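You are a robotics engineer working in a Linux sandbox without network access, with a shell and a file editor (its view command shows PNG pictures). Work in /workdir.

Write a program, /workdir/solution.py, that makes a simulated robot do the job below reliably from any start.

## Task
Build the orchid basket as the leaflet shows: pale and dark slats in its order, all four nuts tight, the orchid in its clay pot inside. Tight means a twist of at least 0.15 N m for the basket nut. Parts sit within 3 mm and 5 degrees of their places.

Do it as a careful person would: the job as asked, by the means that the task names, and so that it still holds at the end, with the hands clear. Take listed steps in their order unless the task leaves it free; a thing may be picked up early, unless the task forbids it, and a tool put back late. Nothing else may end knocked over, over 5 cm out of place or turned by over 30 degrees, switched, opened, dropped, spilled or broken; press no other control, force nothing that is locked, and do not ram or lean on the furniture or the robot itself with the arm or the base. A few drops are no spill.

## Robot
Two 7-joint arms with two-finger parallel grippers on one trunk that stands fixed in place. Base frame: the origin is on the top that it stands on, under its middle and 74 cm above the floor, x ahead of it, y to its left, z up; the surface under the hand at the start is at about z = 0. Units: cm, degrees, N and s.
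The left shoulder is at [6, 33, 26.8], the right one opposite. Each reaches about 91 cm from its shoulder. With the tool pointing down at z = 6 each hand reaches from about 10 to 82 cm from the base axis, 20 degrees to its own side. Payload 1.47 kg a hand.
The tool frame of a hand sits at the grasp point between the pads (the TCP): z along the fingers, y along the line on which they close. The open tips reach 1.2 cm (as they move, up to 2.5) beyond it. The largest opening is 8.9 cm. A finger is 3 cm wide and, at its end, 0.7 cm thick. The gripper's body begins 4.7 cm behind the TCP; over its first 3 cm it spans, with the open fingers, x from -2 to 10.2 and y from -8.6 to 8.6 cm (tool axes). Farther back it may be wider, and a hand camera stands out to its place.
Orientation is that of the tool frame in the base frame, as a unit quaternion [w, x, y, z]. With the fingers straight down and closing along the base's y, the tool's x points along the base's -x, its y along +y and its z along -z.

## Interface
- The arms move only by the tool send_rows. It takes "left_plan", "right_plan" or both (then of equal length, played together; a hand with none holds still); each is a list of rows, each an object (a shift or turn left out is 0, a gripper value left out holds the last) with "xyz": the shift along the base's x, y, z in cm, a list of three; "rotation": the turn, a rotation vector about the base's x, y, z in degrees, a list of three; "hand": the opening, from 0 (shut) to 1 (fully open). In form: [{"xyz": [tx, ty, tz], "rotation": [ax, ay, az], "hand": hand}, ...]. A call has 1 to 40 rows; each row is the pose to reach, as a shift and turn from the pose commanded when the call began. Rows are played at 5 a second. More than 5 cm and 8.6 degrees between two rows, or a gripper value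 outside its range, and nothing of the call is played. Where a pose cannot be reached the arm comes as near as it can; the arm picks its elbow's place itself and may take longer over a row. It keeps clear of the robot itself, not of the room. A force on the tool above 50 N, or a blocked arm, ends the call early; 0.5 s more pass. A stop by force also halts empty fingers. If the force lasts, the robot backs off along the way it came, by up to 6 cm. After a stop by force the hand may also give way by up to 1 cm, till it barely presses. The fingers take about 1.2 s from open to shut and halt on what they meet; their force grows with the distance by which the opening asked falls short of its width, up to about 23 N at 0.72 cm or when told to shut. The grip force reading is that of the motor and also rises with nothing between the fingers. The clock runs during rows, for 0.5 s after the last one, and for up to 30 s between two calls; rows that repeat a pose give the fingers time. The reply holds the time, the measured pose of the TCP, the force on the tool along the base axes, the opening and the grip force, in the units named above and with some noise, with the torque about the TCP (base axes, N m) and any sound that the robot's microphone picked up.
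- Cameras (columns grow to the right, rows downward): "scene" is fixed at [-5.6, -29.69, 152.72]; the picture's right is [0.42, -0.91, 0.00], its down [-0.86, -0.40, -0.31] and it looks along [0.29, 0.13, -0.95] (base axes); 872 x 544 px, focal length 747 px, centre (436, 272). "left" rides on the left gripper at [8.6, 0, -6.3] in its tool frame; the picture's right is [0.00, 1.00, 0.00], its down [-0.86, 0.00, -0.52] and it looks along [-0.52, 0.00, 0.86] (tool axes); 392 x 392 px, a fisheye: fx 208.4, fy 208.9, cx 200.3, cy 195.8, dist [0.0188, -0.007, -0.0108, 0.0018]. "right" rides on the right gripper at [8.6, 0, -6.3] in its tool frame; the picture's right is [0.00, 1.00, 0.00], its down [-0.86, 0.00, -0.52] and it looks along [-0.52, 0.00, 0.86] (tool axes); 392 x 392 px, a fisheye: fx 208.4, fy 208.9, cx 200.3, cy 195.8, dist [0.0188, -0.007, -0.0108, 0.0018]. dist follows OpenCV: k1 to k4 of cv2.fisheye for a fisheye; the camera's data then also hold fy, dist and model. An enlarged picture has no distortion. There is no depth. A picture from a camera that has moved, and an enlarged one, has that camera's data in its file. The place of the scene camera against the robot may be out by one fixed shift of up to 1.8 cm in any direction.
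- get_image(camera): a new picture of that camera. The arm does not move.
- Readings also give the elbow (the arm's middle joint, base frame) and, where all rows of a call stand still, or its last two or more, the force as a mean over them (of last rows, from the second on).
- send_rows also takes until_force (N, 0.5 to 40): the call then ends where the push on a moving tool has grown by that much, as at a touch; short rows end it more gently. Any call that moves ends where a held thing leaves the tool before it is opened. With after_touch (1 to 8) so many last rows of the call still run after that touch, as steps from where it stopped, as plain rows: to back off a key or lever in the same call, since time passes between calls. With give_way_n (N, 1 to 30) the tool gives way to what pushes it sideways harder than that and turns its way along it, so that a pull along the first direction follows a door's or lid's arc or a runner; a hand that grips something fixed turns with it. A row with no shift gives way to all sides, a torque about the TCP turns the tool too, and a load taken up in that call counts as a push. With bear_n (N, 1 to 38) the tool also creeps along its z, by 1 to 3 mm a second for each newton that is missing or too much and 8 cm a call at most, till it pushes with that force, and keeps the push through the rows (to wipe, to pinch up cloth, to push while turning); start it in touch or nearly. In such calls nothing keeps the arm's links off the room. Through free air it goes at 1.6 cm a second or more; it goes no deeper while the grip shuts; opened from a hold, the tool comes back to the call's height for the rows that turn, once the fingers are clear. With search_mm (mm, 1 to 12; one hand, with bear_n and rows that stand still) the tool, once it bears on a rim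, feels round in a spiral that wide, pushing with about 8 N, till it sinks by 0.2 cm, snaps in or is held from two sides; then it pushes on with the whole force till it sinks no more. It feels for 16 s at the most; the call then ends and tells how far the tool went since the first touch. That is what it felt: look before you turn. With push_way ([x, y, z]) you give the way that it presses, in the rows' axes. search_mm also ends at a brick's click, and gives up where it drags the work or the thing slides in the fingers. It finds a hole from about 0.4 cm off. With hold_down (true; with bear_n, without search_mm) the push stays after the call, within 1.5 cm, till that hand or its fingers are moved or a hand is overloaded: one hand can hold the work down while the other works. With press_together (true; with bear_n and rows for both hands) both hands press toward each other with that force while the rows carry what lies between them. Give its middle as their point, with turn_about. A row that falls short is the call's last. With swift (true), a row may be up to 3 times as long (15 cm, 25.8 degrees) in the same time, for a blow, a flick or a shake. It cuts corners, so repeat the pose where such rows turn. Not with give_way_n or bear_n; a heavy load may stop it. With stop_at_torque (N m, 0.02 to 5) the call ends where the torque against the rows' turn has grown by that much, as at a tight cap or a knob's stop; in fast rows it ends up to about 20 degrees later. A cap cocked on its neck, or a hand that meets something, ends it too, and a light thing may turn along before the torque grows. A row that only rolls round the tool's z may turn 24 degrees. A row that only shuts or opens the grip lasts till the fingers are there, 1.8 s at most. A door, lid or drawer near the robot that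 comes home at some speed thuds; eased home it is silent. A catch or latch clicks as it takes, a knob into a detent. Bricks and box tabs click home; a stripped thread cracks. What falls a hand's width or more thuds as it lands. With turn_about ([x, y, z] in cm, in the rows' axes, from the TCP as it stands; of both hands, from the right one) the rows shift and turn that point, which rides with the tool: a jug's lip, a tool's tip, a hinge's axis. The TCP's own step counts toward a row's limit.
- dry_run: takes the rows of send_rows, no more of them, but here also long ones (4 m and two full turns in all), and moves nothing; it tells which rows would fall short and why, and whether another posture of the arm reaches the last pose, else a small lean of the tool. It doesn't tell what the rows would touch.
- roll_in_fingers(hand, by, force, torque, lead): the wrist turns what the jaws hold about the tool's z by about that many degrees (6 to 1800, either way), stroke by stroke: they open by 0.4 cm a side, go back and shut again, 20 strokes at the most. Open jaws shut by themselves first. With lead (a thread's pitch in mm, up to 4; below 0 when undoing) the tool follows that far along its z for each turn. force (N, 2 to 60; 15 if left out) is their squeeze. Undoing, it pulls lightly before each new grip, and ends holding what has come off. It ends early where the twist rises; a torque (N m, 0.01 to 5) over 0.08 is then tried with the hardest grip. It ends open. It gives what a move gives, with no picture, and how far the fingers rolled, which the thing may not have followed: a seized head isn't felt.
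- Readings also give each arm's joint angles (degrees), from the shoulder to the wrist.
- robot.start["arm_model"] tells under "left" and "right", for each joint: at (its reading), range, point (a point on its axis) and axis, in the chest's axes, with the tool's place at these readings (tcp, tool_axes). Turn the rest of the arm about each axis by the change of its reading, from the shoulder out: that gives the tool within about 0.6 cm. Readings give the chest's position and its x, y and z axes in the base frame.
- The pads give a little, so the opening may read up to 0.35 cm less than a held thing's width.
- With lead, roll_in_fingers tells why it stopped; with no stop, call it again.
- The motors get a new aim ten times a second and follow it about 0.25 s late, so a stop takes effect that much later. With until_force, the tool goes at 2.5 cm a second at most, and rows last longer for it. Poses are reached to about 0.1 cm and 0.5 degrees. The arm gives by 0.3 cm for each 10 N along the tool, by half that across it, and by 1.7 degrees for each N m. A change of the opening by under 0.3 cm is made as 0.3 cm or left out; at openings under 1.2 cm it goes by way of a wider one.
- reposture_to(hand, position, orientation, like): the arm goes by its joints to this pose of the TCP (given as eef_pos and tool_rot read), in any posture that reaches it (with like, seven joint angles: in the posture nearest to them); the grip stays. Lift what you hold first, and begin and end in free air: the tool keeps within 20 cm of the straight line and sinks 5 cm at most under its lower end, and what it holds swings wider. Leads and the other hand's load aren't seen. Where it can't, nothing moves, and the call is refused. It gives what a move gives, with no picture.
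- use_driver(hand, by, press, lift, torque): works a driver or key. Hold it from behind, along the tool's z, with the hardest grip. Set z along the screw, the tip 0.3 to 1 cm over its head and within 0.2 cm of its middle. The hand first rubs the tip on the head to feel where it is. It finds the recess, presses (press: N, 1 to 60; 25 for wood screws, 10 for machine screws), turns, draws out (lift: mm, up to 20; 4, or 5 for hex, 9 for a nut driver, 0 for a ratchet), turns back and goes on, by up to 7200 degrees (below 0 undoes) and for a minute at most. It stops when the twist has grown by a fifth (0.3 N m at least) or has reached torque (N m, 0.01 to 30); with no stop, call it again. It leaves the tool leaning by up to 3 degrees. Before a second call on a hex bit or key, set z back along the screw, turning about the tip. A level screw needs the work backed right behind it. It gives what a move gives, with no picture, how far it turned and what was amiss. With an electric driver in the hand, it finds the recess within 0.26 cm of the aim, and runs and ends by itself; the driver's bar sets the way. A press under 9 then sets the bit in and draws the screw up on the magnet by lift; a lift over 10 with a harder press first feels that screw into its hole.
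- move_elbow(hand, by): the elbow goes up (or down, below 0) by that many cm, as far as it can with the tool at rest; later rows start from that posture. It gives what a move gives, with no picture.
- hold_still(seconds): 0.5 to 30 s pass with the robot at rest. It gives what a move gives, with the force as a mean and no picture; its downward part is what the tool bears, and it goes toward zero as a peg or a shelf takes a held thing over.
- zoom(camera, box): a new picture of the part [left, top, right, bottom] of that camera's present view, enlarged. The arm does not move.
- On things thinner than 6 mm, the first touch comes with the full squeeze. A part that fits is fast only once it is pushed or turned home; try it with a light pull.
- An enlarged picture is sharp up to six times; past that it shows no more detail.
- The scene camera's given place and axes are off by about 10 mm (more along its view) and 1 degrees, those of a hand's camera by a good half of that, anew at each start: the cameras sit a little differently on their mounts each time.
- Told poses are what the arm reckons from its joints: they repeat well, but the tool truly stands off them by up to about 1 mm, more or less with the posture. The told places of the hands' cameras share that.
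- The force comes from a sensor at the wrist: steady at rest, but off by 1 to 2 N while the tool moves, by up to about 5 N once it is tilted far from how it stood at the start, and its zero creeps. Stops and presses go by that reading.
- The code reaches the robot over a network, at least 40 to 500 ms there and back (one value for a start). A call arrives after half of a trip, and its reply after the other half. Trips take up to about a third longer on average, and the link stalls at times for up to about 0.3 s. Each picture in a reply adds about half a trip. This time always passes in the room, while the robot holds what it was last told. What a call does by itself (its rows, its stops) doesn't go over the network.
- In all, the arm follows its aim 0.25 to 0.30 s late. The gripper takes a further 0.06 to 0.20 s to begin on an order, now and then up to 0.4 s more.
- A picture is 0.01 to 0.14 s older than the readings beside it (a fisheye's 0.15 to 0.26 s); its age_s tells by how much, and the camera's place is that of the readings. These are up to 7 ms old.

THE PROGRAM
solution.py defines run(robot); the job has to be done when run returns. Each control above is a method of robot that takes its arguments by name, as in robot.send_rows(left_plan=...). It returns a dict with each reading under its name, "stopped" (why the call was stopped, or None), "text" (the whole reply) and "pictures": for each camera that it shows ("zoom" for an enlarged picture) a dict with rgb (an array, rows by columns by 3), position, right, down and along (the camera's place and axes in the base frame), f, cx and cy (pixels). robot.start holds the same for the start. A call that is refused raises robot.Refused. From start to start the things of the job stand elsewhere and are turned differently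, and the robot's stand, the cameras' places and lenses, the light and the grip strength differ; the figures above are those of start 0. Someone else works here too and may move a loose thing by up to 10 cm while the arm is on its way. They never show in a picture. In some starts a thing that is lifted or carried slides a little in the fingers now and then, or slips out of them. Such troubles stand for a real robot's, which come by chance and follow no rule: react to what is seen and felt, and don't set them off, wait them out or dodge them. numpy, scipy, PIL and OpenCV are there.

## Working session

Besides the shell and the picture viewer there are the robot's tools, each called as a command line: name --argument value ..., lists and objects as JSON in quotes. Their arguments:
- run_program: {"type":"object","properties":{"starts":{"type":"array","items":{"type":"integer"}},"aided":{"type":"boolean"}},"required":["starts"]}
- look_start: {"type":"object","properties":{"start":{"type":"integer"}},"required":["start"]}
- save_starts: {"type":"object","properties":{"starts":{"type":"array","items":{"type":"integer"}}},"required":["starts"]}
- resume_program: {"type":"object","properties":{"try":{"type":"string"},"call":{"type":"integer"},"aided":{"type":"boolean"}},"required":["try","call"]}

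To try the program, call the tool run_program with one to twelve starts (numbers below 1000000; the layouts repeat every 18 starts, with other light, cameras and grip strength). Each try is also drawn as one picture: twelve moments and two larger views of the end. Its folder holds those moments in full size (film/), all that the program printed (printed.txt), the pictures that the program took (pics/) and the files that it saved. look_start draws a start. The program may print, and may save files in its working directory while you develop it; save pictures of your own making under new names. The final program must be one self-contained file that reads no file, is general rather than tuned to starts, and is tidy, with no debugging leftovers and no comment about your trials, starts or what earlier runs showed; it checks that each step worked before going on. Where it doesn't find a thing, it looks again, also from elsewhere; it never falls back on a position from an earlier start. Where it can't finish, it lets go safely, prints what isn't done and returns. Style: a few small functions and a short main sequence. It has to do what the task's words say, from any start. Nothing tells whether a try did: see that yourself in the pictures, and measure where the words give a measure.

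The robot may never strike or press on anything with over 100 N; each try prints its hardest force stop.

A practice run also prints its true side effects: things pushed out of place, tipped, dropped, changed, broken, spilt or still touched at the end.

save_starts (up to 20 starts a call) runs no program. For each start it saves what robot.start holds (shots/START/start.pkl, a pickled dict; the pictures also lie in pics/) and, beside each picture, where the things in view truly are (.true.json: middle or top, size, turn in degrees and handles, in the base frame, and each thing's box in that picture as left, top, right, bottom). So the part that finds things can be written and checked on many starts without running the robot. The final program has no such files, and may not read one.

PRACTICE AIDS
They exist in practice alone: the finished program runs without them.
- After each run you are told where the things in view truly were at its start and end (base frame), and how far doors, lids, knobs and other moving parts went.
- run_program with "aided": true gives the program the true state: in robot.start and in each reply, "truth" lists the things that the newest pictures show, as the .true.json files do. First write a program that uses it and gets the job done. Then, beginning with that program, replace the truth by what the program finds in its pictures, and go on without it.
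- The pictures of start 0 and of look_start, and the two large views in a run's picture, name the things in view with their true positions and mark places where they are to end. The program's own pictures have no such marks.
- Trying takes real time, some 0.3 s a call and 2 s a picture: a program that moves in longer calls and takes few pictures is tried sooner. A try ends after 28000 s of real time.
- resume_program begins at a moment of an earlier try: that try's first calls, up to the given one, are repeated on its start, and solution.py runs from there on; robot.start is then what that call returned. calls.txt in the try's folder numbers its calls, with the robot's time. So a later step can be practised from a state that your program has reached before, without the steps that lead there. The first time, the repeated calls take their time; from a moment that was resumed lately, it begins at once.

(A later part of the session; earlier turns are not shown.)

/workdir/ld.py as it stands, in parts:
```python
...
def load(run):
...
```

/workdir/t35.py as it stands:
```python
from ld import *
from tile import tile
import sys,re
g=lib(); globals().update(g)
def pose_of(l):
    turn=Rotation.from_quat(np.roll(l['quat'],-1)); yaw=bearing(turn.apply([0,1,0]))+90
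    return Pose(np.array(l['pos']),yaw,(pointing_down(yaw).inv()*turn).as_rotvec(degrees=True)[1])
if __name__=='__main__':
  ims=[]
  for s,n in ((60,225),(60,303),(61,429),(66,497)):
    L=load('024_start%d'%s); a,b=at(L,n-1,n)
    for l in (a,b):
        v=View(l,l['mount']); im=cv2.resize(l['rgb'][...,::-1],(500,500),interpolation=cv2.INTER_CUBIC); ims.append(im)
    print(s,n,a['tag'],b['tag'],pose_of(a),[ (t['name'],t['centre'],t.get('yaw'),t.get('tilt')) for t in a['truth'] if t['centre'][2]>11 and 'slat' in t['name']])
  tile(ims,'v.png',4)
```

run_program --starts '[26,36,37,40,43,48]' --aided true

```text
start 26: the program ran to its end; ended at 1329 s after 521 calls; force stops 0; side effects: none; picture: runs/032_start26/film.png
truly, at the start (base frame, cm): basket floor middle [18.5, -11.9, 5.7], turned -92.0 degrees; clay pot middle [43.8, 6.7, 3.8], turned -90.0 degrees; orchid middle [45.1, 19.9, 10.5], turned -81.0 degrees; pale basket slat middle [25.2, 1.1, 0.6], turned -9.0 degrees; pale basket slat middle [30.1, 6.6, 0.6], turned 2.0 degrees; pale basket slat middle [26.2, 11.3, 0.6], turned -3.0 degrees; pale basket slat middle [19.7, 36.4, 0.6], turned -10.0 degrees; dark basket slat middle [36.3, -17.3, 0.6], turned -4.0 degrees; dark basket slat middle [32.4, -27.5, 0.6], turned 155.0 degrees; dark basket slat middle [46.8, -51.6, 0.6], turned -162.0 degrees; dark basket slat middle [31.6, -40.1, 0.6], turned 18.0 degrees; pale basket slat middle [29.3, 19.7, 0.6], turned 11.0 degrees; pale basket slat middle [28.1, 25.6, 0.6], turned 4.0 degrees; pale basket slat middle [24.6, -51.9, 0.6], turned -1.0 degrees; pale basket slat middle [24.3, -65.5, 0.6], turned -34.0 degrees; dark basket slat middle [28.0, -46.5, 0.6], turned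 3.0 degrees
truly, at the end (base frame, cm): basket floor middle [18.5, -11.9, 5.7], turned -92.0 degrees; clay pot middle [43.8, 6.7, 3.8], turned -90.0 degrees; orchid middle [45.1, 19.9, 10.5], turned -81.0 degrees; pale basket slat middle [25.2, 1.1, 0.6], turned -9.0 degrees; pale basket slat middle [30.1, 6.6, 0.6], turned 2.0 degrees; pale basket slat middle [26.2, 11.3, 0.6], turned -3.0 degrees; pale basket slat middle [19.7, 36.4, 0.6], turned -10.0 degrees; dark basket slat middle [36.3, -17.3, 0.6], turned -4.0 degrees; dark basket slat middle [32.4, -27.5, 0.6], turned 155.0 degrees; dark basket slat middle [46.8, -51.6, 0.6], turned -162.0 degrees; dark basket slat middle [31.6, -40.1, 0.6], turned 18.0 degrees; pale basket slat middle [29.3, 19.7, 0.6], turned 11.0 degrees; pale basket slat middle [28.1, 25.6, 0.6], turned 4.0 degrees; pale basket slat middle [24.6, -51.9, 0.6], turned -1.0 degrees; pale basket slat middle [24.3, -65.5, 0.6], turned -34.0 degrees; dark basket slat middle [28.0, -46.5, 0.6], turned 3.0 degrees
26 0 FAILED no nut part could be picked up
26 1 nut ok 175
26 2 nut ok 640
max elbow y 40.69 side 49.00318957988377 cpu 282 {'reposture_to': 700, 'get_image': 0, 'zoom': 0, 'send_rows': 629}

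start 36: the program ran to its end; ended at 900 s after 329 calls; force stops 0; side effects: none; picture: runs/032_start36/film.png
truly, at the start (base frame, cm): basket floor middle [36.0, -13.0, 5.7], turned -90.0 degrees; clay pot middle [44.6, 3.3, 3.8], turned -12.0 degrees; orchid middle [53.6, 20.1, 10.5], turned -62.0 degrees; pale basket slat middle [23.9, 0.2, 0.6], turned -13.0 degrees; pale basket slat middle [29.7, 7.2, 0.6], turned -3.0 degrees; pale basket slat middle [31.7, 13.2, 0.6], turned -178.0 degrees; pale basket slat middle [22.6, 37.9, 0.6], turned -85.0 degrees; dark basket slat middle [26.3, -26.7, 0.6], turned 2.0 degrees; dark basket slat middle [49.1, -15.1, 0.6], turned 96.0 degrees; dark basket slat middle [21.8, -37.8, 0.6], turned 30.0 degrees; dark basket slat middle [34.0, -65.4, 0.6], turned -147.0 degrees; pale basket slat middle [33.6, 18.9, 0.6], turned 3.0 degrees; pale basket slat middle [35.4, 25.3, 0.6], turned -6.0 degrees; pale basket slat middle [58.0, -45.5, 0.6], turned -65.0 degrees; pale basket slat middle [34.2, -57.3, 0.6], turned 1.0 degrees; dark basket slat middle [40.7, -42.6, 0.6], turned -60.0 degrees
truly, at the end (base frame, cm): basket floor middle [36.0, -13.0, 5.7], turned -90.0 degrees; clay pot middle [44.6, 3.3, 3.8], turned -12.0 degrees; orchid middle [53.6, 20.1, 10.5], turned -62.0 degrees; pale basket slat middle [23.9, 0.2, 0.6], turned -13.0 degrees; pale basket slat middle [29.7, 7.2, 0.6], turned -3.0 degrees; pale basket slat middle [31.7, 13.2, 0.6], turned -178.0 degrees; pale basket slat middle [22.6, 37.9, 0.6], turned -85.0 degrees; dark basket slat middle [26.3, -26.7, 0.6], turned 2.0 degrees; dark basket slat middle [49.1, -15.1, 0.6], turned 96.0 degrees; dark basket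 slat middle [21.8, -37.8, 0.6], turned 30.0 degrees; dark basket slat middle [34.0, -65.4, 0.6], turned -147.0 degrees; pale basket slat middle [33.6, 18.9, 0.6], turned 3.0 degrees; pale basket slat middle [35.4, 25.3, 0.6], turned -6.0 degrees; pale basket slat middle [58.0, -45.5, 0.6], turned -65.0 degrees; pale basket slat middle [34.2, -57.3, 0.6], turned 1.0 degrees; dark basket slat middle [40.7, -42.6, 0.6], turned -60.0 degrees
36 0 nut ok 403
36 1 nut ok 121
36 2 nut ok 151
max elbow y 38.81 side 48.949586095366946 cpu 162 {'reposture_to': 422, 'get_image': 0, 'zoom': 0, 'send_rows': 477}

start 37: the program ran to its end; ended at 1232 s after 474 calls; force stops 0; side effects: none; picture: runs/032_start37/film.png
truly, at the start (base frame, cm): basket floor middle [26.9, -17.0, 5.7], turned 14.0 degrees; clay pot middle [51.9, 3.7, 3.8], turned 79.0 degrees; orchid middle [49.2, 17.7, 10.5], turned -92.0 degrees; pale basket slat middle [36.7, -3.6, 0.6], turned -1.0 degrees; pale basket slat middle [35.3, 1.8, 0.6], turned 2.0 degrees; pale basket slat middle [47.6, -9.8, 0.6], turned 1.0 degrees; pale basket slat middle [45.6, 35.9, 0.6], turned 163.0 degrees; dark basket slat middle [30.2, -29.7, 0.6], turned 0.0 degrees; dark basket slat middle [28.5, -36.7, 0.6], turned 11.0 degrees; dark basket slat middle [34.1, -45.4, 0.6], turned 5.0 degrees; dark basket slat middle [53.1, -32.7, 0.6], turned 105.0 degrees; pale basket slat middle [38.4, 29.2, 0.6], turned 7.0 degrees; pale basket slat middle [26.6, 19.1, 0.6], turned 1.0 degrees; pale basket slat middle [16.7, -64.7, 0.6], turned -125.0 degrees; pale basket slat middle [37.1, -68.5, 0.6], turned 143.0 degrees; dark basket slat middle [42.2, -53.4, 0.6], turned 9.0 degrees
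truly, at the end (base frame, cm): basket floor middle [26.9, -17.0, 5.7], turned 14.0 degrees; clay pot middle [51.9, 3.7, 3.8], turned 79.0 degrees; orchid middle [49.2, 17.7, 10.5], turned -92.0 degrees; pale basket slat middle [36.7, -3.6, 0.6], turned -1.0 degrees; pale basket slat middle [35.3, 1.8, 0.6], turned 2.0 degrees; pale basket slat middle [47.6, -9.8, 0.6], turned 1.0 degrees; pale basket slat middle [45.6, 35.9, 0.6], turned 163.0 degrees; dark basket slat middle [30.2, -29.7, 0.6], turned 0.0 degrees; dark basket slat middle [28.5, -36.7, 0.6], turned 11.0 degrees; dark basket slat middle [34.1, -45.4, 0.6], turned 5.0 degrees; dark basket slat middle [53.1, -32.7, 0.6], turned 105.0 degrees; pale basket slat middle [38.4, 29.2, 0.6], turned 7.0 degrees; pale basket slat middle [26.6, 19.1, 0.6], turned 1.0 degrees; pale basket slat middle [16.7, -64.7, 0.6], turned -125.0 degrees; pale basket slat middle [37.1, -68.5, 0.6], turned 143.0 degrees; dark basket slat middle [42.2, -53.4, 0.6], turned 9.0 degrees
37 0 nut ok 641
37 1 nut ok 186
37 2 nut ok 183
max elbow y 34.41 side 43.955704199887336 cpu 195 {'reposture_to': 503, 'get_image': 0, 'zoom': 0, 'send_rows': 728}

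start 40: the program ran to its end; ended at 1080 s after 410 calls; force stops 1, the hardest at 50 N; side effects: none; picture: runs/032_start40/film.png
truly, at the start (base frame, cm): basket floor middle [19.0, -15.7, 5.7], turned 119.0 degrees; clay pot middle [43.8, 3.1, 3.8], turned 56.0 degrees; orchid middle [44.9, 16.7, 10.5], turned -109.0 degrees; pale basket slat middle [29.8, 0.2, 0.6], turned 7.0 degrees; pale basket slat middle [28.9, 7.1, 0.6], turned 2.0 degrees; pale basket slat middle [25.8, 11.9, 0.6], turned 1.0 degrees; pale basket slat middle [21.7, 16.2, 0.6], turned -5.0 degrees; dark basket slat middle [37.5, -20.8, 0.6], turned -95.0 degrees; dark basket slat middle [28.4, -35.8, 0.6], turned -3.0 degrees; dark basket slat middle [49.0, -35.7, 0.6], turned 178.0 degrees; dark basket slat middle [22.1, -41.4, 0.6], turned -1.0 degrees; pale basket slat middle [18.3, 22.3, 0.6], turned -2.0 degrees; pale basket slat middle [24.2, 35.6, 0.6], turned 150.0 degrees; pale basket slat middle [33.5, -51.8, 0.6], turned 3.0 degrees; pale basket slat middle [22.1, -60.8, 0.6], turned 168.0 degrees; dark basket slat middle [30.0, -46.0, 0.6], turned -6.0 degrees
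truly, at the end (base frame, cm): basket floor middle [19.0, -15.7, 5.7], turned 119.0 degrees; clay pot middle [43.8, 3.1, 3.8], turned 56.0 degrees; orchid middle [44.9, 16.7, 10.5], turned -109.0 degrees; pale basket slat middle [29.8, 0.2, 0.6], turned 7.0 degrees; pale basket slat middle [28.9, 7.1, 0.6], turned 2.0 degrees; pale basket slat middle [25.8, 11.9, 0.6], turned 1.0 degrees; pale basket slat middle [21.7, 16.2, 0.6], turned -5.0 degrees; dark basket slat middle [37.5, -20.8, 0.6], turned -95.0 degrees; dark basket slat middle [28.4, -35.8, 0.6], turned -3.0 degrees; dark basket slat middle [49.0, -35.7, 0.6], turned 178.0 degrees; dark basket slat middle [22.1, -41.4, 0.6], turned -1.0 degrees; pale basket slat middle [18.3, 22.3, 0.6], turned -2.0 degrees; pale basket slat middle [24.2, 35.6, 0.6], turned 150.0 degrees; pale basket slat middle [33.5, -51.8, 0.6], turned 3.0 degrees; pale basket slat middle [22.1, -60.8, 0.6], turned 168.0 degrees; dark basket slat middle [30.0, -46.0, 0.6], turned -6.0 degrees
40 0 nut ok 118
40 1 nut ok 199
40 2 FAILED no nut part could be picked up
max elbow y 37.79 side 48.85202497526891 cpu 248 {'reposture_to': 551, 'get_image': 0, 'zoom': 0, 'send_rows': 529}

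start 43: the program ran to its end; ended at 800 s after 330 calls; force stops 0; side effects: none; picture: runs/032_start43/film.png
truly, at the start (base frame, cm): basket floor middle [31.5, 23.4, 5.7], turned 106.0 degrees; clay pot middle [30.1, 44.0, 3.8], turned 173.0 degrees; orchid middle [45.0, 53.5, 10.5], turned -90.0 degrees; pale basket slat middle [20.4, 37.4, 0.6], turned 4.0 degrees; pale basket slat middle [57.4, 56.9, 0.6], turned -67.0 degrees; pale basket slat middle [49.0, 33.1, 0.6], turned 89.0 degrees; pale basket slat middle [26.6, 51.0, 0.6], turned 1.0 degrees; dark basket slat middle [25.9, 8.4, 0.6], turned -10.0 degrees; dark basket slat middle [23.9, 2.7, 0.6], turned -2.0 degrees; dark basket slat middle [29.0, -2.0, 0.6], turned -1.0 degrees; dark basket slat middle [29.0, -7.0, 0.6], turned 1.0 degrees; pale basket slat middle [32.4, 74.1, 0.6], turned 156.0 degrees; pale basket slat middle [30.6, 61.3, 0.6], turned 152.0 degrees; pale basket slat middle [35.0, -14.2, 0.6], turned 162.0 degrees; pale basket slat middle [37.3, -30.9, 0.6], turned -160.0 degrees; dark basket slat middle [12.3, -12.2, 0.6], turned 0.0 degrees
truly, at the end (base frame, cm): basket floor middle [31.5, 23.4, 5.7], turned 106.0 degrees; clay pot middle [30.1, 44.0, 3.8], turned 173.0 degrees; orchid middle [45.0, 53.5, 10.5], turned -90.0 degrees; pale basket slat middle [20.4, 37.4, 0.6], turned 4.0 degrees; pale basket slat middle [57.4, 56.9, 0.6], turned -67.0 degrees; pale basket slat middle [49.0, 33.1, 0.6], turned 89.0 degrees; dark basket slat middle [25.9, 8.4, 0.6], turned -10.0 degrees; dark basket slat middle [23.9, 2.7, 0.6], turned -2.0 degrees; dark basket slat middle [29.0, -2.0, 0.6], turned -1.0 degrees; dark basket slat middle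 [29.0, -7.0, 0.6], turned 1.0 degrees; pale basket slat middle [32.4, 74.1, 0.6], turned 156.0 degrees; pale basket slat middle [30.6, 61.3, 0.6], turned 152.0 degrees; pale basket slat middle [35.0, -14.2, 0.6], turned 162.0 degrees; pale basket slat middle [37.3, -30.9, 0.6], turned -160.0 degrees; dark basket slat middle [12.3, -12.2, 0.6], turned 0.0 degrees; dark basket slat middle [7.2, 58.6, 0.6], turned -25.0 degrees
43 0 FAILED no nut part could be picked up
43 1 nut ok 226
43 2 nut ok 75
max elbow y 43.0 side 83.95581812282275 cpu 208 {'reposture_to': 454, 'get_image': 0, 'zoom': 0, 'send_rows': 346}

start 48: the program ran to its end; ended at 249 s after 106 calls; force stops 0; side effects: none; picture: runs/032_start48/film.png
truly, at the start (base frame, cm): basket floor middle [28.2, -10.7, 5.7], turned -90.0 degrees; clay pot middle [50.1, 14.2, 3.8], turned 69.0 degrees; orchid middle [48.8, 28.0, 10.5], turned -75.0 degrees; pale basket slat middle [27.9, 11.6, 0.6], turned 4.0 degrees; pale basket slat middle [21.1, 3.6, 0.6], turned -5.0 degrees; pale basket slat middle [32.5, 22.8, 0.6], turned -30.0 degrees; pale basket slat middle [30.1, 49.3, 0.6], turned -175.0 degrees; dark basket slat middle [41.1, -10.1, 0.6], turned 80.0 degrees; dark basket slat middle [33.9, -23.1, 0.6], turned 3.0 degrees; dark basket slat middle [47.1, -26.2, 0.6], turned 93.0 degrees; dark basket slat middle [25.6, -29.2, 0.6], turned 5.0 degrees; pale basket slat middle [30.8, 30.5, 0.6], turned -1.0 degrees; pale basket slat middle [23.8, 37.9, 0.6], turned 16.0 degrees; pale basket slat middle [55.3, -35.2, 0.6], turned -120.0 degrees; pale basket slat middle [39.3, -43.2, 0.6], turned -171.0 degrees; dark basket slat middle [19.9, -37.8, 0.6], turned 165.0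 degrees
truly, at the end (base frame, cm): basket floor middle [28.2, -10.7, 5.7], turned -90.0 degrees; clay pot middle [50.1, 14.2, 3.8], turned 69.0 degrees; orchid middle [48.8, 28.0, 10.5], turned -75.0 degrees; pale basket slat middle [27.9, 11.6, 0.6], turned 4.0 degrees; pale basket slat middle [21.1, 3.6, 0.6], turned -5.0 degrees; pale basket slat middle [32.5, 22.8, 0.6], turned -30.0 degrees; pale basket slat middle [30.1, 49.3, 0.6], turned -175.0 degrees; dark basket slat middle [41.1, -10.1, 0.6], turned 80.0 degrees; dark basket slat middle [33.9, -23.1, 0.6], turned 3.0 degrees; dark basket slat middle [47.1, -26.2, 0.6], turned 93.0 degrees; dark basket slat middle [25.6, -29.2, 0.6], turned 5.0 degrees; pale basket slat middle [30.8, 30.5, 0.6], turned -1.0 degrees; pale basket slat middle [23.8, 37.9, 0.6], turned 16.0 degrees; pale basket slat middle [55.3, -35.2, 0.6], turned -120.0 degrees; pale basket slat middle [39.3, -43.2, 0.6], turned -171.0 degrees; dark basket slat middle [19.9, -37.8, 0.6], turned 165.0 degrees
48 0 nut ok 96
no spot
max elbow y 37.48 side 58.9726981309105 cpu 55 {'reposture_to': 133, 'get_image': 0, 'zoom': 0, 'send_rows': 116}
```

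```bash
cd /workdir; for s in 26 37 40 43; do echo "== $s"; grep -v -E "basket|nut nut|survey|lies" runs/032_start$s/notes.txt | sed -E 's/Thing\(kind=//g; s/place=array//g; s/np.float(32|64)//g; s/, score=[^)]*\)+//g; s/([0-9]\.[0-9]{2})[0-9]+/\1/g' | cut -c1-190 | head -48; done
```

```text
== 26
  78 #35 grain 5.96 6.33 87.14
 106 #47    pick nut left [32.56 -8.66  3.  ] yaw -60.00 tw -2.51 hold 0.00 0.00 cost 20.70 w 2.50 True 
 112 #49 topple #49 left [53.97 12.9  24.98] yaw 233.7 lean 71.7 tw -104 el [28.31 34.01 46.5 ] F [ 0.4  0.7 -1. ] w 2.50
 122 #50 low True #50 left [54.03 12.96  2.75] yaw 234.2 lean 72.3 tw -103 el [34.3 33.8 36.1] F [ 0.1  1.  -0.1] w 2.50
 131 #55 toppled ['nut', ([53.28, 11.42,  0.  ]), yaw=0.0]
 136 #58 first 'nut on its side', ([53.56, 11.36,  0.  ]), yaw=415.0
 188 #81    drag 'nut', ([53.43, 11.5 ,  0.  ]), yaw=0.0 [-1.75 -3.03  0.  ] left Pose(([53.43, 11.5 ,  4.4 ]), yaw=0.0, lean=0.0) inf
 276 #118    drag 'nut', ([53.4 , 11.34,  0.  ]), yaw=0.0 [-1.75 -3.03  0.  ] left Pose(([53.4 , 11.34,  4.4 ]), yaw=0.0, lean=0.0) inf
 348 #147    drag 'nut', ([53.37, 11.3 ,  0.  ]), yaw=0.0 [-1.75 -3.03  0.  ] left Pose(([53.37, 11.3 ,  4.4 ]), yaw=0.0, lean=0.0) inf
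 382 #160    pick nut on its side left [54.06 12.2   2.96] yaw 55.00 tw 78.40 hold 1.02 -15.00 cost 36.17 w 2.43 False 
 388 #162    put down nut [34.   -9.12  0.  ] 270.00 64.00
 399 #164    at [-0.03  0.02 -0.16] True
 433 #180    pick nut left [34.03 -8.49  3.  ] yaw -60.00 tw -4.04 hold 0.00 0.00 cost 20.73 w 2.43 True 
 433 #180 no topple spot 110.70
 439 #182 topple #182 left [54.01  8.94 25.05] yaw 222.7 lean 72.2 tw -111 el [31.6  32.51 42.01] F [ 0.2  0.4 -1.2] w 2.43
 449 #183 low True #183 left [53.97  8.86  2.82] yaw 222.7 lean 72.2 tw -111 el [35.41 31.41 31.4 ] F [-0.2  0.5 -1.2] w 2.43
 459 #188 toppled ['nut', ([53.08,  7.58,  0.  ]), yaw=0.0]
 464 #191 first 'nut on its side', ([53.08,  7.7 ,  0.  ]), yaw=40.0
 464 #193    no plan 'nut', ([52.94,  7.66,  0.  ]), yaw=0.0
 464 #193    drag 'nut on its side', ([53.03,  7.76,  0.  ]), yaw=40.0 [3.03 1.75 0.  ] right Pose(([53.16,  7.02,  4.85]), yaw=100.0, lean=22.0) 10.10
 511 #209    no plan 'nut', ([53.94,  9.22,  0.  ]), yaw=30.0
 511 #209    drag 'nut on its side', ([54.08,  9.3 ,  0.  ]), yaw=415.0 [3.03 1.75 0.  ] right Pose(([54.02,  8.56,  4.85]), yaw=445.0, lean=22.0) 9.08
 579 #233    pick nut on its side left [56.15 12.8   3.16] yaw 70.00 tw 91.94 hold 1.35 -25.00 cost 39.37 w 2.40 False 
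 587 #235    put down nut [34.   -9.12  0.  ] 210.00 54.00
 597 #237    at [ 0.03 -0.04  0.22] True
 639 #256    pick nut right [34.14 -9.21  3.  ] yaw 30.00 tw -10.24 hold 0.00 0.00 cost 20.75 w 2.40 True 
 639 #256 no topple spot -97.53
 646 #258 topple #258 right [ 46.04 -33.09  25.04] yaw 97.4 lean 71.9 tw 98 el [ 18.   -37.28  53.71] F [ 0.8 -1.3  0.3] w 2.40
 655 #259 low True #259 right [ 45.93 -33.12   2.77] yaw 97.4 lean 71.9 tw 98 el [ 28.8  -40.49  44.41] F [ 0.8 -1.8  0.5] w 2.40
 665 #264 toppled ['nut', ([ 48.74, -26.71,   0.  ]), yaw=0.0, 'nut', ([ 45.99, -31.46,   0.  ]), yaw=0.0]
 669 #267 first 'nut on its side', ([ 45.78, -31.9 ,   0.  ]), yaw=280.0
 675 #270    no plan 'nut', ([ 45.69, -31.71,   0.  ]), yaw=90.0
 675 #270    drag 'nut on its side', ([ 45.87, -31.87,   0.  ]), yaw=635.0 [-3.03 -1.75  0.  ] left Pose(([ 45.44, -31.25,   4.85]), yaw=665.0, lean=22.0) 5.92
 721 #288    no plan 'nut', ([ 45.4 , -32.22,   0.  ]), yaw=60.0
 721 #288    drag 'nut on its side', ([ 45.41, -32.71,   0.  ]), yaw=645.0 [ 3.03 -1.75  0.  ] left Pose(([ 45.21, -31.98,   4.85]), yaw=645.0, lean=22.0) 7.39
 765 #305    no plan 'nut', ([ 48.43, -34.5 ,   0.  ]), yaw=60.0
 765 #305    drag 'nut on its side', ([ 48.46, -34.85,   0.  ]), yaw=285.0 [-3.03  1.75  0.  ] left Pose(([ 48.26, -34.13,   4.85]), yaw=285.0, lean=22.0) 7.79
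 803 #318    no plan 'nut', ([ 47.91, -34.62,   0.  ]), yaw=300.0
 803 #318    drag 'nut on its side', ([ 47.8 , -34.72,   0.  ]), yaw=285.0 [-3.03  1.75  0.  ] right Pose(([ 47.99, -33.99,   4.85]), yaw=435.0, lean=-22.0) 9.79
 857 #336    measured None
 857 #336    not taken 'nut', ([ 46.86, -33.93,   0.  ]), yaw=90.0
 870 #344    no plan 'nut', ([ 46.86, -33.93,   0.  ]), yaw=270.0
 870 #344    drag 'nut on its side', ([ 46.8 , -33.87,   0.  ]), yaw=635.0 [-3.03  1.75  0.  ] left Pose(([ 46.74, -33.12,   4.85]), yaw=635.0, lean=22.0) 9.66
 936 #367    pick nut right [ 46.51 -33.17   3.45] yaw 90.00 tw 90.22 hold 0.75 -22.00 cost 38.54 w 2.50 False 
 940 #369    put down nut [ 24.   -33.12   0.  ] 0.00 -22.00
 951 #371    at [ 0.03  0.01 -0.03] True
 981 #385 STOP 385 send_rows stopped in row 5 (right hand): the held thing left the tool; the commanded pose is now the measured one [28.06, 35.36, 34.01] [24.06, -33.23, 15.12]
 982 #386    pick nut right [ 24.08 -33.2    3.  ] yaw 0.00 tw 0.62 hold 0.00 0.00 cost 30.38 w 0.00 True LOST
== 37
  76 #36 grain 1.06 7.67 12.96
 105 #49    pick nut right [ 41.55 -25.93   3.  ] yaw 30.00 tw 18.77 hold 0.00 0.00 cost 20.60 w 2.48 True 
 111 #51 topple #51 right [ 42.04 -24.05  25.08] yaw 122.1 lean 71.9 tw 108 el [ 19.7  -33.91  53.2 ] F [-0.4 -1.1 -1.5] w 2.48
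 120 #52 low True #52 right [ 41.96 -23.99   2.76] yaw 122.1 lean 71.9 tw 108 el [ 30.4  -33.69  43.79] F [ 0.1 -1.1 -1.3] w 2.48
 130 #57 toppled ['nut', ([ 41.72, -22.36,   0.  ]), yaw=0.0]
 134 #60 first 'nut on its side', ([ 41.72, -22.67,   0.  ]), yaw=305.0
 146 #67    no plan 'nut', ([ 41.51, -22.33,   0.  ]), yaw=210.0
 146 #67    drag 'nut on its side', ([ 41.7 , -22.45,   0.  ]), yaw=305.0 [-0.  -3.5  0. ] right Pose(([ 41.38, -23.12,   4.85]), yaw=425.0, lean=22.0) 6.64
 190 #85    no plan 'nut', ([ 41.81, -22.05,   0.  ]), yaw=210.0
 190 #85    drag 'nut on its side', ([ 41.75, -22.31,   0.  ]), yaw=665.0 [-0.  -3.5  0. ] right Pose(([ 41.44, -22.99,   4.85]), yaw=785.0, lean=22.0) 6.65
 233 #102    no plan 'nut', ([ 41.74, -21.81,   0.  ]), yaw=210.0
 233 #102    drag 'nut on its side', ([ 41.7 , -22.17,   0.  ]), yaw=665.0 [-0.  -3.5  0. ] right Pose(([ 41.38, -22.85,   4.85]), yaw=785.0, lean=22.0) 6.92
 269 #115    no plan 'nut', ([ 41.8 , -21.86,   0.  ]), yaw=90.0
 269 #115    drag 'nut on its side', ([ 41.87, -22.26,   0.  ]), yaw=665.0 [-0.  -3.5  0. ] right Pose(([ 41.55, -22.94,   4.85]), yaw=785.0, lean=22.0) 8.43
 301 #124    no plan 'nut', ([ 41.52, -21.98,   0.  ]), yaw=270.0
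 301 #124    drag 'nut on its side', ([ 41.64, -21.98,   0.  ]), yaw=310.0 [-0.  -3.5  0. ] right Pose(([ 41.38, -22.69,   4.85]), yaw=430.0, lean=22.0) 10.79
 331 #133    no plan 'nut', ([ 41.53, -21.76,   0.  ]), yaw=60.0
 331 #133    drag 'nut on its side', ([ 41.79, -21.95,   0.  ]), yaw=310.0 [-0.  -3.5  0. ] right Pose(([ 41.53, -22.66,   4.85]), yaw=430.0, lean=22.0) 12.97
 382 #150    not gripped 0.00
 388 #152    pick nut right [ 41.62 -23.48   3.45] yaw 90.00 tw 75.05 hold -0.75 22.00 cost 40.18 w 3.82 False LOST
 409 #159    measured 'nut on its head', ([ 41.98, -22.36,   0.  ]), yaw=270.0
 409 #159    no plan 'nut', ([ 41.7 , -22.43,   0.  ]), yaw=270.0
 409 #159    drag 'nut on its head', ([ 41.98, -22.36,   0.  ]), yaw=270.0 [-0.  -3.5  0. ] right Pose(([ 41.61, -23.01,   4.85]), yaw=420.0, lean=22.0) 16.70
 528 #204    not gripped 0.00
 533 #206    pick nut right [ 41.66 -23.34   3.69] yaw -120.00 tw -135.13 hold 1.15 -35.00 cost 43.97 w 3.82 False LOST
 562 #218    measured 'nut on its head', ([ 42.99, -21.91,   0.  ]), yaw=210.0
 584 #227    pick nut on its head left [ 42.49 -22.2    2.82] yaw -150.00 tw -93.46 hold 0.58 -8.00 cost 53.93 w 2.48 False 
 592 #230    put down nut on its side [20.   -2.07  0.  ] 240.00 64.00
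 603 #232    at [ 0.05  0.1  -0.03] True
 632 #246    measured None
 632 #246    not taken 'nut', ([17.14, -0.07,  0.  ]), yaw=60.0
 669 #262    pick nut on its side left [16.47 -1.24  2.96] yaw -120.00 tw -47.00 hold 1.02 -15.00 cost 42.27 w 2.45 False 
 669 #262 REFUSED left [20.9   1.48 25.  ] -120.00 0.00
 669 #262    spot not reached 'nut', ([20.  , -0.07,  0.  ]), yaw=240.0 Pose(([13.59, -6.22, 24.98]), yaw=(240.05), lean=(-14.98))
 677 #265    put down nut [40.   25.93  0.  ] 60.00 64.00
 688 #267    at [ 0.03 -0.01 -0.01] True
 715 #280    pick nut left [39.85 25.55  3.  ] yaw 30.00 tw 42.42 hold 0.00 0.00 cost 21.68 w 3.74 True LOST
 715 #281    drag 'nut', ([39.85, 25.55,  0.  ]), yaw=30.0 [-0.  -3.5  0. ] left Pose(([39.85, 25.55,  4.4 ]), yaw=270.0, lean=0.0) 3.41
 775 #302    pick nut left [39.87 22.22  3.  ] yaw 120.00 tw 137.67 hold 0.00 0.00 cost 23.73 w 2.41 True 
 775 #302 no topple spot -99.34
 775 #302 no topple spot 99.34
 775 #302 no topple spot -90
 782 #305 topple #305 left [32.06 25.9  24.98] yaw 74.9 lean 72.1 tw 90 el [-10.31  19.69  47.79] F [-0.2  0.1  0.8] w 2.41
 792 #306 low False #306 left [31.97 25.98  3.37] yaw 74.9 lean 72.1 tw 90 el [-3.62  8.6  40.89] F [ 0.1 -0.2  2.9] w 2.41
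 801 #311 toppled ['nut', ([31.94, 24.54,  0.  ]), yaw=0.0]
 806 #314 first 'nut', ([32.05, 24.38,  0.  ]), yaw=0.0
 836 #325    pick nut left [32.11 24.26  3.45] yaw -60.00 tw -41.48 hold 0.75 -22.00 cost 34.98 w 2.45 False 
 839 #326    put down nut [20.   -2.07  0.  ] 0.00 -22.00
== 40
  80 #35 grain 6.17 2.58 28.71
 111 #50    pick nut right [ 45.27 -26.16   3.  ] yaw 0.00 tw -9.87 hold 0.00 0.00 cost 20.73 w 2.43 True 
 118 #52 topple #52 right [ 54.04 -57.11  25.01] yaw 224.2 lean 71.9 tw -109 el [ 31.09 -33.6   42.7 ] F [ 0.6  0.6 -0.9] w 2.39
 127 #53 low True #53 right [ 53.95 -57.1    2.82] yaw 224.3 lean 71.9 tw -109 el [ 35.19 -34.49  32.29] F [ 0.7  0.4 -0.6] w 2.39
 137 #58 toppled ['nut', ([ 52.85, -57.97,   0.  ]), yaw=0.0]
 140 #61 first 'nut on its side', ([ 52.84, -57.91,   0.  ]), yaw=45.0
 147 #64    no plan 'nut', ([ 52.66, -58.02,   0.  ]), yaw=120.0
 147 #64    drag 'nut on its side', ([ 53.12, -57.9 ,   0.  ]), yaw=405.0 [-3.03  1.75  0.  ] right Pose(([ 52.59, -57.37,   4.85]), yaw=675.0, lean=22.0) 5.91
 193 #78    measured None
 193 #78    not taken 'nut', ([ 52.22, -58.36,   0.  ]), yaw=30.0
 200 #82    no plan 'nut', ([ 52.22, -58.36,   0.  ]), yaw=210.0
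 200 #82    drag 'nut on its side', ([ 52.5 , -58.05,   0.  ]), yaw=410.0 [-3.5  0.   0. ] right Pose(([ 51.76, -57.92,   4.85]), yaw=710.0, lean=22.0) 8.92
 258 #104    pick nut right [ 51.49 -59.97   3.  ] yaw 30.00 tw 60.68 hold 0.00 0.00 cost 26.83 w 2.47 True 
 265 #106 topple #106 right [ 43.96 -29.05  25.02] yaw 113.7 lean 72.2 tw 108 el [ 20.11 -36.19  52.81] F [ 0.7  0.3 -0.4] w 2.47
 275 #107 low False #107 right [ 44.   -29.21   2.75] yaw 113.6 lean 72.2 tw 108 el [ 30.4  -37.49  43.29] F [ 0.9  0.4 -0.3] w 2.47
 284 #112 toppled ['nut', ([ 43.07, -27.84,   0.  ]), yaw=0.0]
 288 #115 first 'nut on its side', ([ 42.99, -28.04,   0.  ]), yaw=650.0
 320 #126 STOP 126 send_rows stopped in row 5 (right hand): the held thing left the tool; the commanded pose is now the measured one [27.82, 35.27, 34.01] [46.01, -34.35, 16.46]
 321 #127    pick nut on its side right [ 43.57 -29.     3.16] yaw -65.00 tw -71.06 hold 1.35 -25.00 cost 37.22 w 0.00 False LOST
 326 #131    no plan 'nut', ([ 46.03, -33.08,   0.  ]), yaw=270.0
 326 #131    drag 'nut', ([ 46.01, -33.01,   0.  ]), yaw=0.0 [-1.75  3.03  0.  ] right Pose(([ 46.01, -33.01,   4.4 ]), yaw=0.0, lean=0.0) 4.65
 365 #142    measured 'nut on its head', ([ 44.27, -30.25,   0.  ]), yaw=0.0
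 388 #151    pick nut on its head right [ 43.98 -30.75   2.82] yaw -120.00 tw -123.37 hold 0.58 -8.00 cost 34.60 w 2.47 False 
 396 #153    put down nut on its side [ 50.   -53.13   0.  ] 30.00 64.00
 407 #155    at [ 0.03  0.05 -0.03] True
 439 #170    pick nut on its side right [ 50.67 -52.48   2.96] yaw 30.00 tw 53.58 hold 1.02 -15.00 cost 34.36 w 2.43 False 
 446 #172    put down nut [ 50.   -53.13   0.  ] 30.00 64.00
 456 #174    at [ 0.04 -0.07  0.05] True
 487 #189    pick nut right [ 49.56 -53.2    3.  ] yaw -30.00 tw -5.11 hold 0.00 0.00 cost 21.10 w 2.39 True 
 487 #189 no topple spot -103.47
 494 #191 topple #191 right [ 44.06 -29.23  25.09] yaw 109.2 lean 72.1 tw 104 el [ 18.97 -36.19  53.39] F [ 1.   0.8 -0.4] w 2.39
 503 #192 low True #192 right [ 44.01 -29.07   2.72] yaw 109.3 lean 72.0 tw 103 el [ 29.8  -37.69  44.1 ] F [ 1.   0.8 -0.4] w 2.39
 513 #197 toppled ['nut', ([ 43.33, -27.56,   0.  ]), yaw=0.0]
 517 #200 first 'nut on its side', ([ 43.29, -27.72,   0.  ]), yaw=290.0
 522 #203    no plan 'nut', ([ 43.36, -27.55,   0.  ]), yaw=30.0
 522 #203    drag 'nut on its side', ([ 43.41, -27.8 ,   0.  ]), yaw=290.0 [-1.75 -3.03  0.  ] left Pose(([ 42.67, -27.67,   4.85]), yaw=350.0, lean=22.0) 7.65
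 567 #221    no plan 'nut', ([ 43.65, -27.47,   0.  ]), yaw=60.0
 567 #221    drag 'nut on its side', ([ 43.61, -27.83,   0.  ]), yaw=290.0 [-1.75 -3.03  0.  ] left Pose(([ 42.87, -27.7 ,   4.85]), yaw=350.0, lean=22.0) 7.85
 603 #234    no plan 'nut', ([ 43.66, -27.7 ,   0.  ]), yaw=0.0
 603 #234    drag 'nut on its side', ([ 43.67, -28.  ,   0.  ]), yaw=650.0 [-1.75 -3.03  0.  ] left Pose(([ 42.93, -27.87,   4.85]), yaw=710.0, lean=22.0) 9.62
 637 #247    no plan 'nut', ([ 43.79, -27.82,   0.  ]), yaw=60.0
 637 #247    drag 'nut on its side', ([ 43.85, -28.  ,   0.  ]), yaw=655.0 [-1.75 -3.03  0.  ] right Pose(([ 43.17, -28.31,   4.85]), yaw=745.0, lean=22.0) 13.44
 668 #257    no plan 'nut', ([ 43.8 , -27.44,   0.  ]), yaw=240.0
 668 #257    drag 'nut on its side', ([ 43.71, -27.58,   0.  ]), yaw=655.0 [-1.75 -3.03  0.  ] right Pose(([ 43.03, -27.89,   4.85]), yaw=745.0, lean=22.0) 15.50
 702 #266    no plan 'nut', ([ 43.72, -27.63,   0.  ]), yaw=240.0
 702 #266    drag 'nut on its side', ([ 43.79, -27.6 ,   0.  ]), yaw=655.0 [-1.75 -3.03  0.  ] right Pose(([ 43.11, -27.91,   4.85]), yaw=745.0, lean=22.0) 17.55
 787 #296    drag 'nut', ([ 41.37, -19.55,   0.  ]), yaw=0.0 [-0.  -3.5  0. ] left Pose(([ 41.37, -19.55,   4.4 ]), yaw=0.0, lean=0.0) inf
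 863 #328    drag 'nut', ([ 41.18, -19.57,   0.  ]), yaw=0.0 [-0.  -3.5  0. ] left Pose(([ 41.18, -19.57,   4.4 ]), yaw=0.0, lean=0.0) inf
== 43
  81 #40 grain 5.99 2.06 15.59
 107 #53    pick nut left [40.45 10.33  3.  ] yaw -60.00 tw -26.64 hold 0.00 0.00 cost 20.35 w 2.48 True 
 114 #55 topple #55 left [46.   15.   25.04] yaw 82.6 lean 72.1 tw 107 el [18.42 20.21 50.6 ] F [-0.6 -3.2  1.1] w 2.48
 123 #56 low True #56 left [45.98 15.01  2.8 ] yaw 82.6 lean 72.1 tw 107 el [24.78 14.7  40.91] F [-0.7 -2.9  1.4] w 2.48
 133 #61 toppled ['nut', ([46.15, 16.74,  0.  ]), yaw=0.0]
 137 #64 first 'nut on its side', ([45.97, 16.48,  0.  ]), yaw=265.0
 195 #90    drag 'nut', ([46.12, 16.77,  0.  ]), yaw=0.0 [-1.75 -3.03  0.  ] left Pose(([46.12, 16.77,  4.4 ]), yaw=0.0, lean=0.0) inf
 267 #122    drag 'nut', ([46.13, 16.53,  0.  ]), yaw=0.0 [-1.75 -3.03  0.  ] left Pose(([46.13, 16.53,  4.4 ]), yaw=0.0, lean=0.0) inf
 335 #150    drag 'nut', ([46.15, 16.19,  0.  ]), yaw=0.0 [-1.75 -3.03  0.  ] left Pose(([46.15, 16.19,  4.4 ]), yaw=0.0, lean=0.0) inf
 367 #163    pick nut on its side left [45.91 15.48  2.96] yaw -95.00 tw -71.29 hold 1.02 -15.00 cost 23.12 w 2.40 False 
 375 #166    put down nut [44.   10.98  0.  ] 30.00 64.00
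 385 #168    at [-0.    0.03 -0.04] True
 415 #182    pick nut left [43.56 10.78  3.  ] yaw -30.00 tw 0.62 hold 0.00 0.00 cost 20.41 w 2.43 True 
 415 #182 no topple spot -105.50
 421 #184 topple #184 left [46.07 14.91 25.08] yaw 81.3 lean 72.0 tw 106 el [18.19 20.4  50.79] F [-1.  -3.4  1.4] w 2.43
 431 #185 low True #185 left [45.96 15.04  2.73] yaw 81.3 lean 71.9 tw 105 el [24.31 14.5  41.3 ] F [-0.8 -2.8  1.6] w 2.43
 440 #190 toppled ['nut', ([46.2 , 16.66,  0.  ]), yaw=0.0]
 444 #193 first 'nut', ([45.95, 16.77,  0.  ]), yaw=0.0
 450 #196    no plan 'nut', ([45.95, 16.77,  0.  ]), yaw=60.0
 450 #196    drag 'nut on its side', ([46.08, 16.35,  0.  ]), yaw=260.0 [1.75 3.03 0.  ] left Pose(([46.21, 17.09,  4.85]), yaw=440.0, lean=-22.0) 8.15
 479 #206    no plan 'nut', ([46.  , 16.51,  0.  ]), yaw=240.0
 479 #206    drag 'nut on its side', ([46. , 16.5,  0. ]), yaw=260.0 [3.03 1.75 0.  ] left Pose(([46.13, 17.24,  4.85]), yaw=440.0, lean=-22.0) 10.07
 509 #215    no plan 'nut', ([46.04, 16.34,  0.  ]), yaw=270.0
 509 #215    drag 'nut on its side', ([45.97, 16.49,  0.  ]), yaw=615.0 [3.03 1.75 0.  ] left Pose(([46.17, 17.22,  4.85]), yaw=795.0, lean=-22.0) 11.29
 537 #224    no plan 'nut', ([46.62, 16.22,  0.  ]), yaw=90.0
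 537 #224    drag 'nut on its side', ([46.7 , 16.04,  0.  ]), yaw=615.0 [-1.75  3.03  0.  ] left Pose(([46.9 , 16.76,  4.85]), yaw=795.0, lean=-22.0) 15.77
 565 #234    no plan 'nut', ([46.5 , 16.13,  0.  ]), yaw=240.0
 565 #234    drag 'nut on its side', ([46.66, 16.17,  0.  ]), yaw=260.0 [1.75 3.03 0.  ] left Pose(([46.79, 16.91,  4.85]), yaw=440.0, lean=-22.0) 16.60
 619 #256    pick nut left [47.47 17.54  3.25] yaw 60.00 tw 80.46 hold 0.42 -12.00 cost 40.13 w 2.48 False 
 623 #258    put down nut [ 52.   -19.02   0.  ] 60.00 -12.00
 633 #260    at [0.01 0.03 0.  ] True
 670 #278    pick nut right [ 52.   -19.07   3.  ] yaw 30.00 tw 13.17 hold 0.00 0.00 cost 21.52 w 2.43 True 
 676 #280 topple #280 right [53.95 -7.09 25.02] yaw 130.0 lean 71.9 tw 102 el [ 29.59 -32.51  45.  ] F [ 0.7 -0.9 -1.4] w 2.43
 685 #281 low True #281 right [53.99 -6.99  2.81] yaw 129.9 lean 72.3 tw 101 el [ 34.69 -31.59  34.4 ] F [ 1.  -0.7 -1.1] w 2.43
 695 #286 toppled ['nut', ([ 48.81, -11.09,   0.  ]), yaw=0.0, 'nut', ([52.81, -5.84,  0.  ]), yaw=0.0]
 705 #292 first 'nut on its side', ([52.77, -6.03,  0.  ]), yaw=310.0
 718 #298    no plan 'nut', ([52.72, -5.8 ,  0.  ]), yaw=30.0
 718 #298    drag 'nut on its side', ([52.93, -6.09,  0.  ]), yaw=310.0 [-3.03  1.75  0.  ] left Pose(([52.23, -5.83,  4.85]), yaw=340.0, lean=22.0) 4.87
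 780 #323    pick nut left [51.7  -4.26  3.  ] yaw -60.00 tw -20.80 hold 0.00 0.00 cost 23.36 w 2.43 True 
 780 #323    put down nut [51.7  -4.26  0.  ] 300.00 0.00
 791 #325    at [-0.01 -0.03 -0.06] True
```

```bash
cd /workdir && cat t45.py; grep -n "STOP" runs/032_start40/notes.txt | cut -c1-260; python3 - <<'E'
import pickle,numpy as np
np.set_printoptions(precision=2,suppress=True,linewidth=200)
def sh(run,a,b,side):
    for c in pickle.load(open(f'runs/{run}/calls.pkl','rb')):
        if a<=c['n']<=b:
            r=c['r']; kw={k:v for k,v in c['kw'].items() if k in('until_force','bear_n')}
            print(c['n'],c['name'][:9],kw,np.array(r.get(side+'_eef_pos',[0])),'F',np.array(r.get(side+'_force',[0])),'w',r.get(side+'_grip_width'),str(r['stopped'])[:60])
sh('032_start37',68,80,'right'); print(); sh('032_start40',204,216,'left'); print(); sh('032_start40',267,282,'right')
E
```

```text
import pickle,sys,numpy as np
from t35 import *
def sh(run,a,b):
    C=pickle.load(open(f'runs/{run}/calls.pkl','rb'))
    for c in C:
        if a<=c['n']<=b:
            r=c['r']; side=c['kw'].get('hand') or ('left' if 'left_plan' in c['kw'] else 'right')
            if c['name'] in('get_image','zoom'): continue
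            p=pose_of(dict(pos=r[side+'_eef_pos'],quat=r[side+'_tool_rot']))
            print(c['n'],c['name'][:8],side[0],'t %.1f'%r['t'],np.round(p.place,2),'yaw %.1f'%p.yaw,'F',r[side+'_force'],'T',r[side+'_wrist_torque'],'w',r[side+'_grip_width'],r[side+'_grasp_force'],r.get('fingers rolled'),(r['stopped'] or '')[:40])
if __name__=='__main__':
    sh(sys.argv[1],int(sys.argv[2]),int(sys.argv[3]))
34: 320 #126 STOP 126 send_rows stopped in row 5 (right hand): the held thing left the tool; the commanded pose is now the measured one [27.82, 35.27, 34.01] [46.01, -34.35, 16.46]
89: 969 #366 STOP 366 send_rows stopped in row 4 (left hand): the force on the tool passed its limit at 50 N (the readings are from after the stop); the commanded pose is now the measured one [41.65, -19.69, 4.82] [25.85, -62.76, 33.95]
68 reposture {} [ 25.07 -63.72  34.04] F [ 0.   0.1 -0.3] w 3.82 None
69 reposture {} [ 25.08 -63.71  34.04] F [ 0.4  0.1 -0.4] w 3.82 None
70 reposture {} [ 25.09 -63.71  34.04] F [ 0.3  0.  -0.4] w 3.82 None
71 send_rows {} [ 25.07 -63.72  34.03] F [ 0.3  0.1 -0.5] w 0.0 None
72 reposture {} [ 36.46 -48.37  29.48] F [ 0.3  0.2 -0.5] w 0.0 None
73 reposture {} [ 37.92 -30.47  24.94] F [ 0.3 -0.4 -0.5] w 0.0 None
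74 send_rows {'until_force': 4.0} [ 41.4  -23.21   5.93] F [ 0.5 -0.2 -0.6] w 0.0 None
75 send_rows {'until_force': 4.0} [ 41.51 -23.14   4.96] F [ 0.2 -0.4 -0.6] w 0.0 stopped in row 7 (right hand): the force on the tool changed
76 send_rows {'bear_n': 5} [ 41.64 -26.06   3.39] F [ 0.6 -0.4 -0.8] w 0.0 None
77 send_rows {} [ 37.9  -34.04  24.99] F [-0.1 -0.5 -0.4] w 0.0 None
78 get_image {} [0] F [0] w None None
79 reposture {} [ 35.44 -50.11  29.47] F [ 0.2  0.3 -0.5] w 0.0 None
80 reposture {} [ 25.   -63.76  34.02] F [ 0.5  0.  -0.4] w 0.0 None

204 reposture {} [27.82 35.27 34.01] F [ 0.1  0.  -0.8] w 8.89 None
205 reposture {} [27.83 35.25 34.01] F [ 0.1 -0.1 -0.8] w 8.89 None
206 send_rows {} [27.8  35.17 33.99] F [ 0.  -0.1 -0.7] w 0.0 None
207 reposture {} [40.87 21.98 30.99] F [ 0.5  0.3 -0.6] w 0.0 None
208 reposture {} [44.68 -0.5  27.95] F [ 0.1 -0.2 -0.8] w 0.0 None
209 reposture {} [ 34.68 -26.16  25.02] F [ 0.1  0.1 -0.2] w 0.0 None
210 send_rows {'until_force': 4.0} [ 42.57 -27.76   5.8 ] F [ 0.  -0.1 -0.5] w 0.0 None
211 send_rows {'until_force': 4.0} [ 42.69 -27.78   4.89] F [ 0.   0.  -0.3] w 0.0 stopped in row 8 (left hand): the force on the tool changed 
212 send_rows {'bear_n': 5} [ 41.66 -30.94   2.95] F [ 0.5  0.1 -0.7] w 0.0 None
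213 send_rows {} [ 32.88 -29.43  24.98] F [ 0.   0.  -0.5] w 0.0 None
214 get_image {} [0] F [0] w None None
215 reposture {} [44.75 -2.51 27.99] F [ 0.1  0.4 -0.5] w 0.0 None
216 reposture {} [41.31 21.28 30.98] F [ 0.5  0.4 -0.7] w 0.0 None

267 reposture {} [ 35.69 -31.34  24.94] F [0.  1.2 0.3] w 0.0 None
268 send_rows {'until_force': 4.0} [ 43.15 -27.88   5.93] F [ 0.2  1.  -0.2] w 0.0 None
269 send_rows {'until_force': 4.0} [ 43.09 -27.94   3.62] F [-0.1  0.8  0.1] w 0.0 None
270 send_rows {} [ 35.23 -31.66  24.96] F [ 0.3  0.8 -0.5] w 0.0 None
271 get_image {} [0] F [0] w None None
272 reposture {} [ 35.06 -47.67  29.5 ] F [0.3 1.  0.1] w 0.0 None
273 reposture {} [ 25.86 -62.79  34.03] F [ 0.3  1.  -0.2] w 0.0 None
274 reposture {} [ 25.88 -62.72  34.04] F [0.1 0.8 0. ] w 0.0 None
275 get_image {} [0] F [0] w None None
276 reposture {} [ 25.9  -62.71  34.03] F [0.2 0.8 0. ] w 0.0 None
277 get_image {} [0] F [0] w None None
278 reposture {} [ 25.85 -62.75  34.04] F [0.1 0.7 0. ] w 0.0 None
279 get_image {} [0] F [0] w None None
280 reposture {} [ 25.88 -62.73  34.02] F [0.  0.8 0. ] w 0.0 None
281 get_image {} [0] F [0] w None None
282 reposture {} [ 25.89 -62.72  34.02] F [0.  0.6 0. ] w 0.0 None
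```

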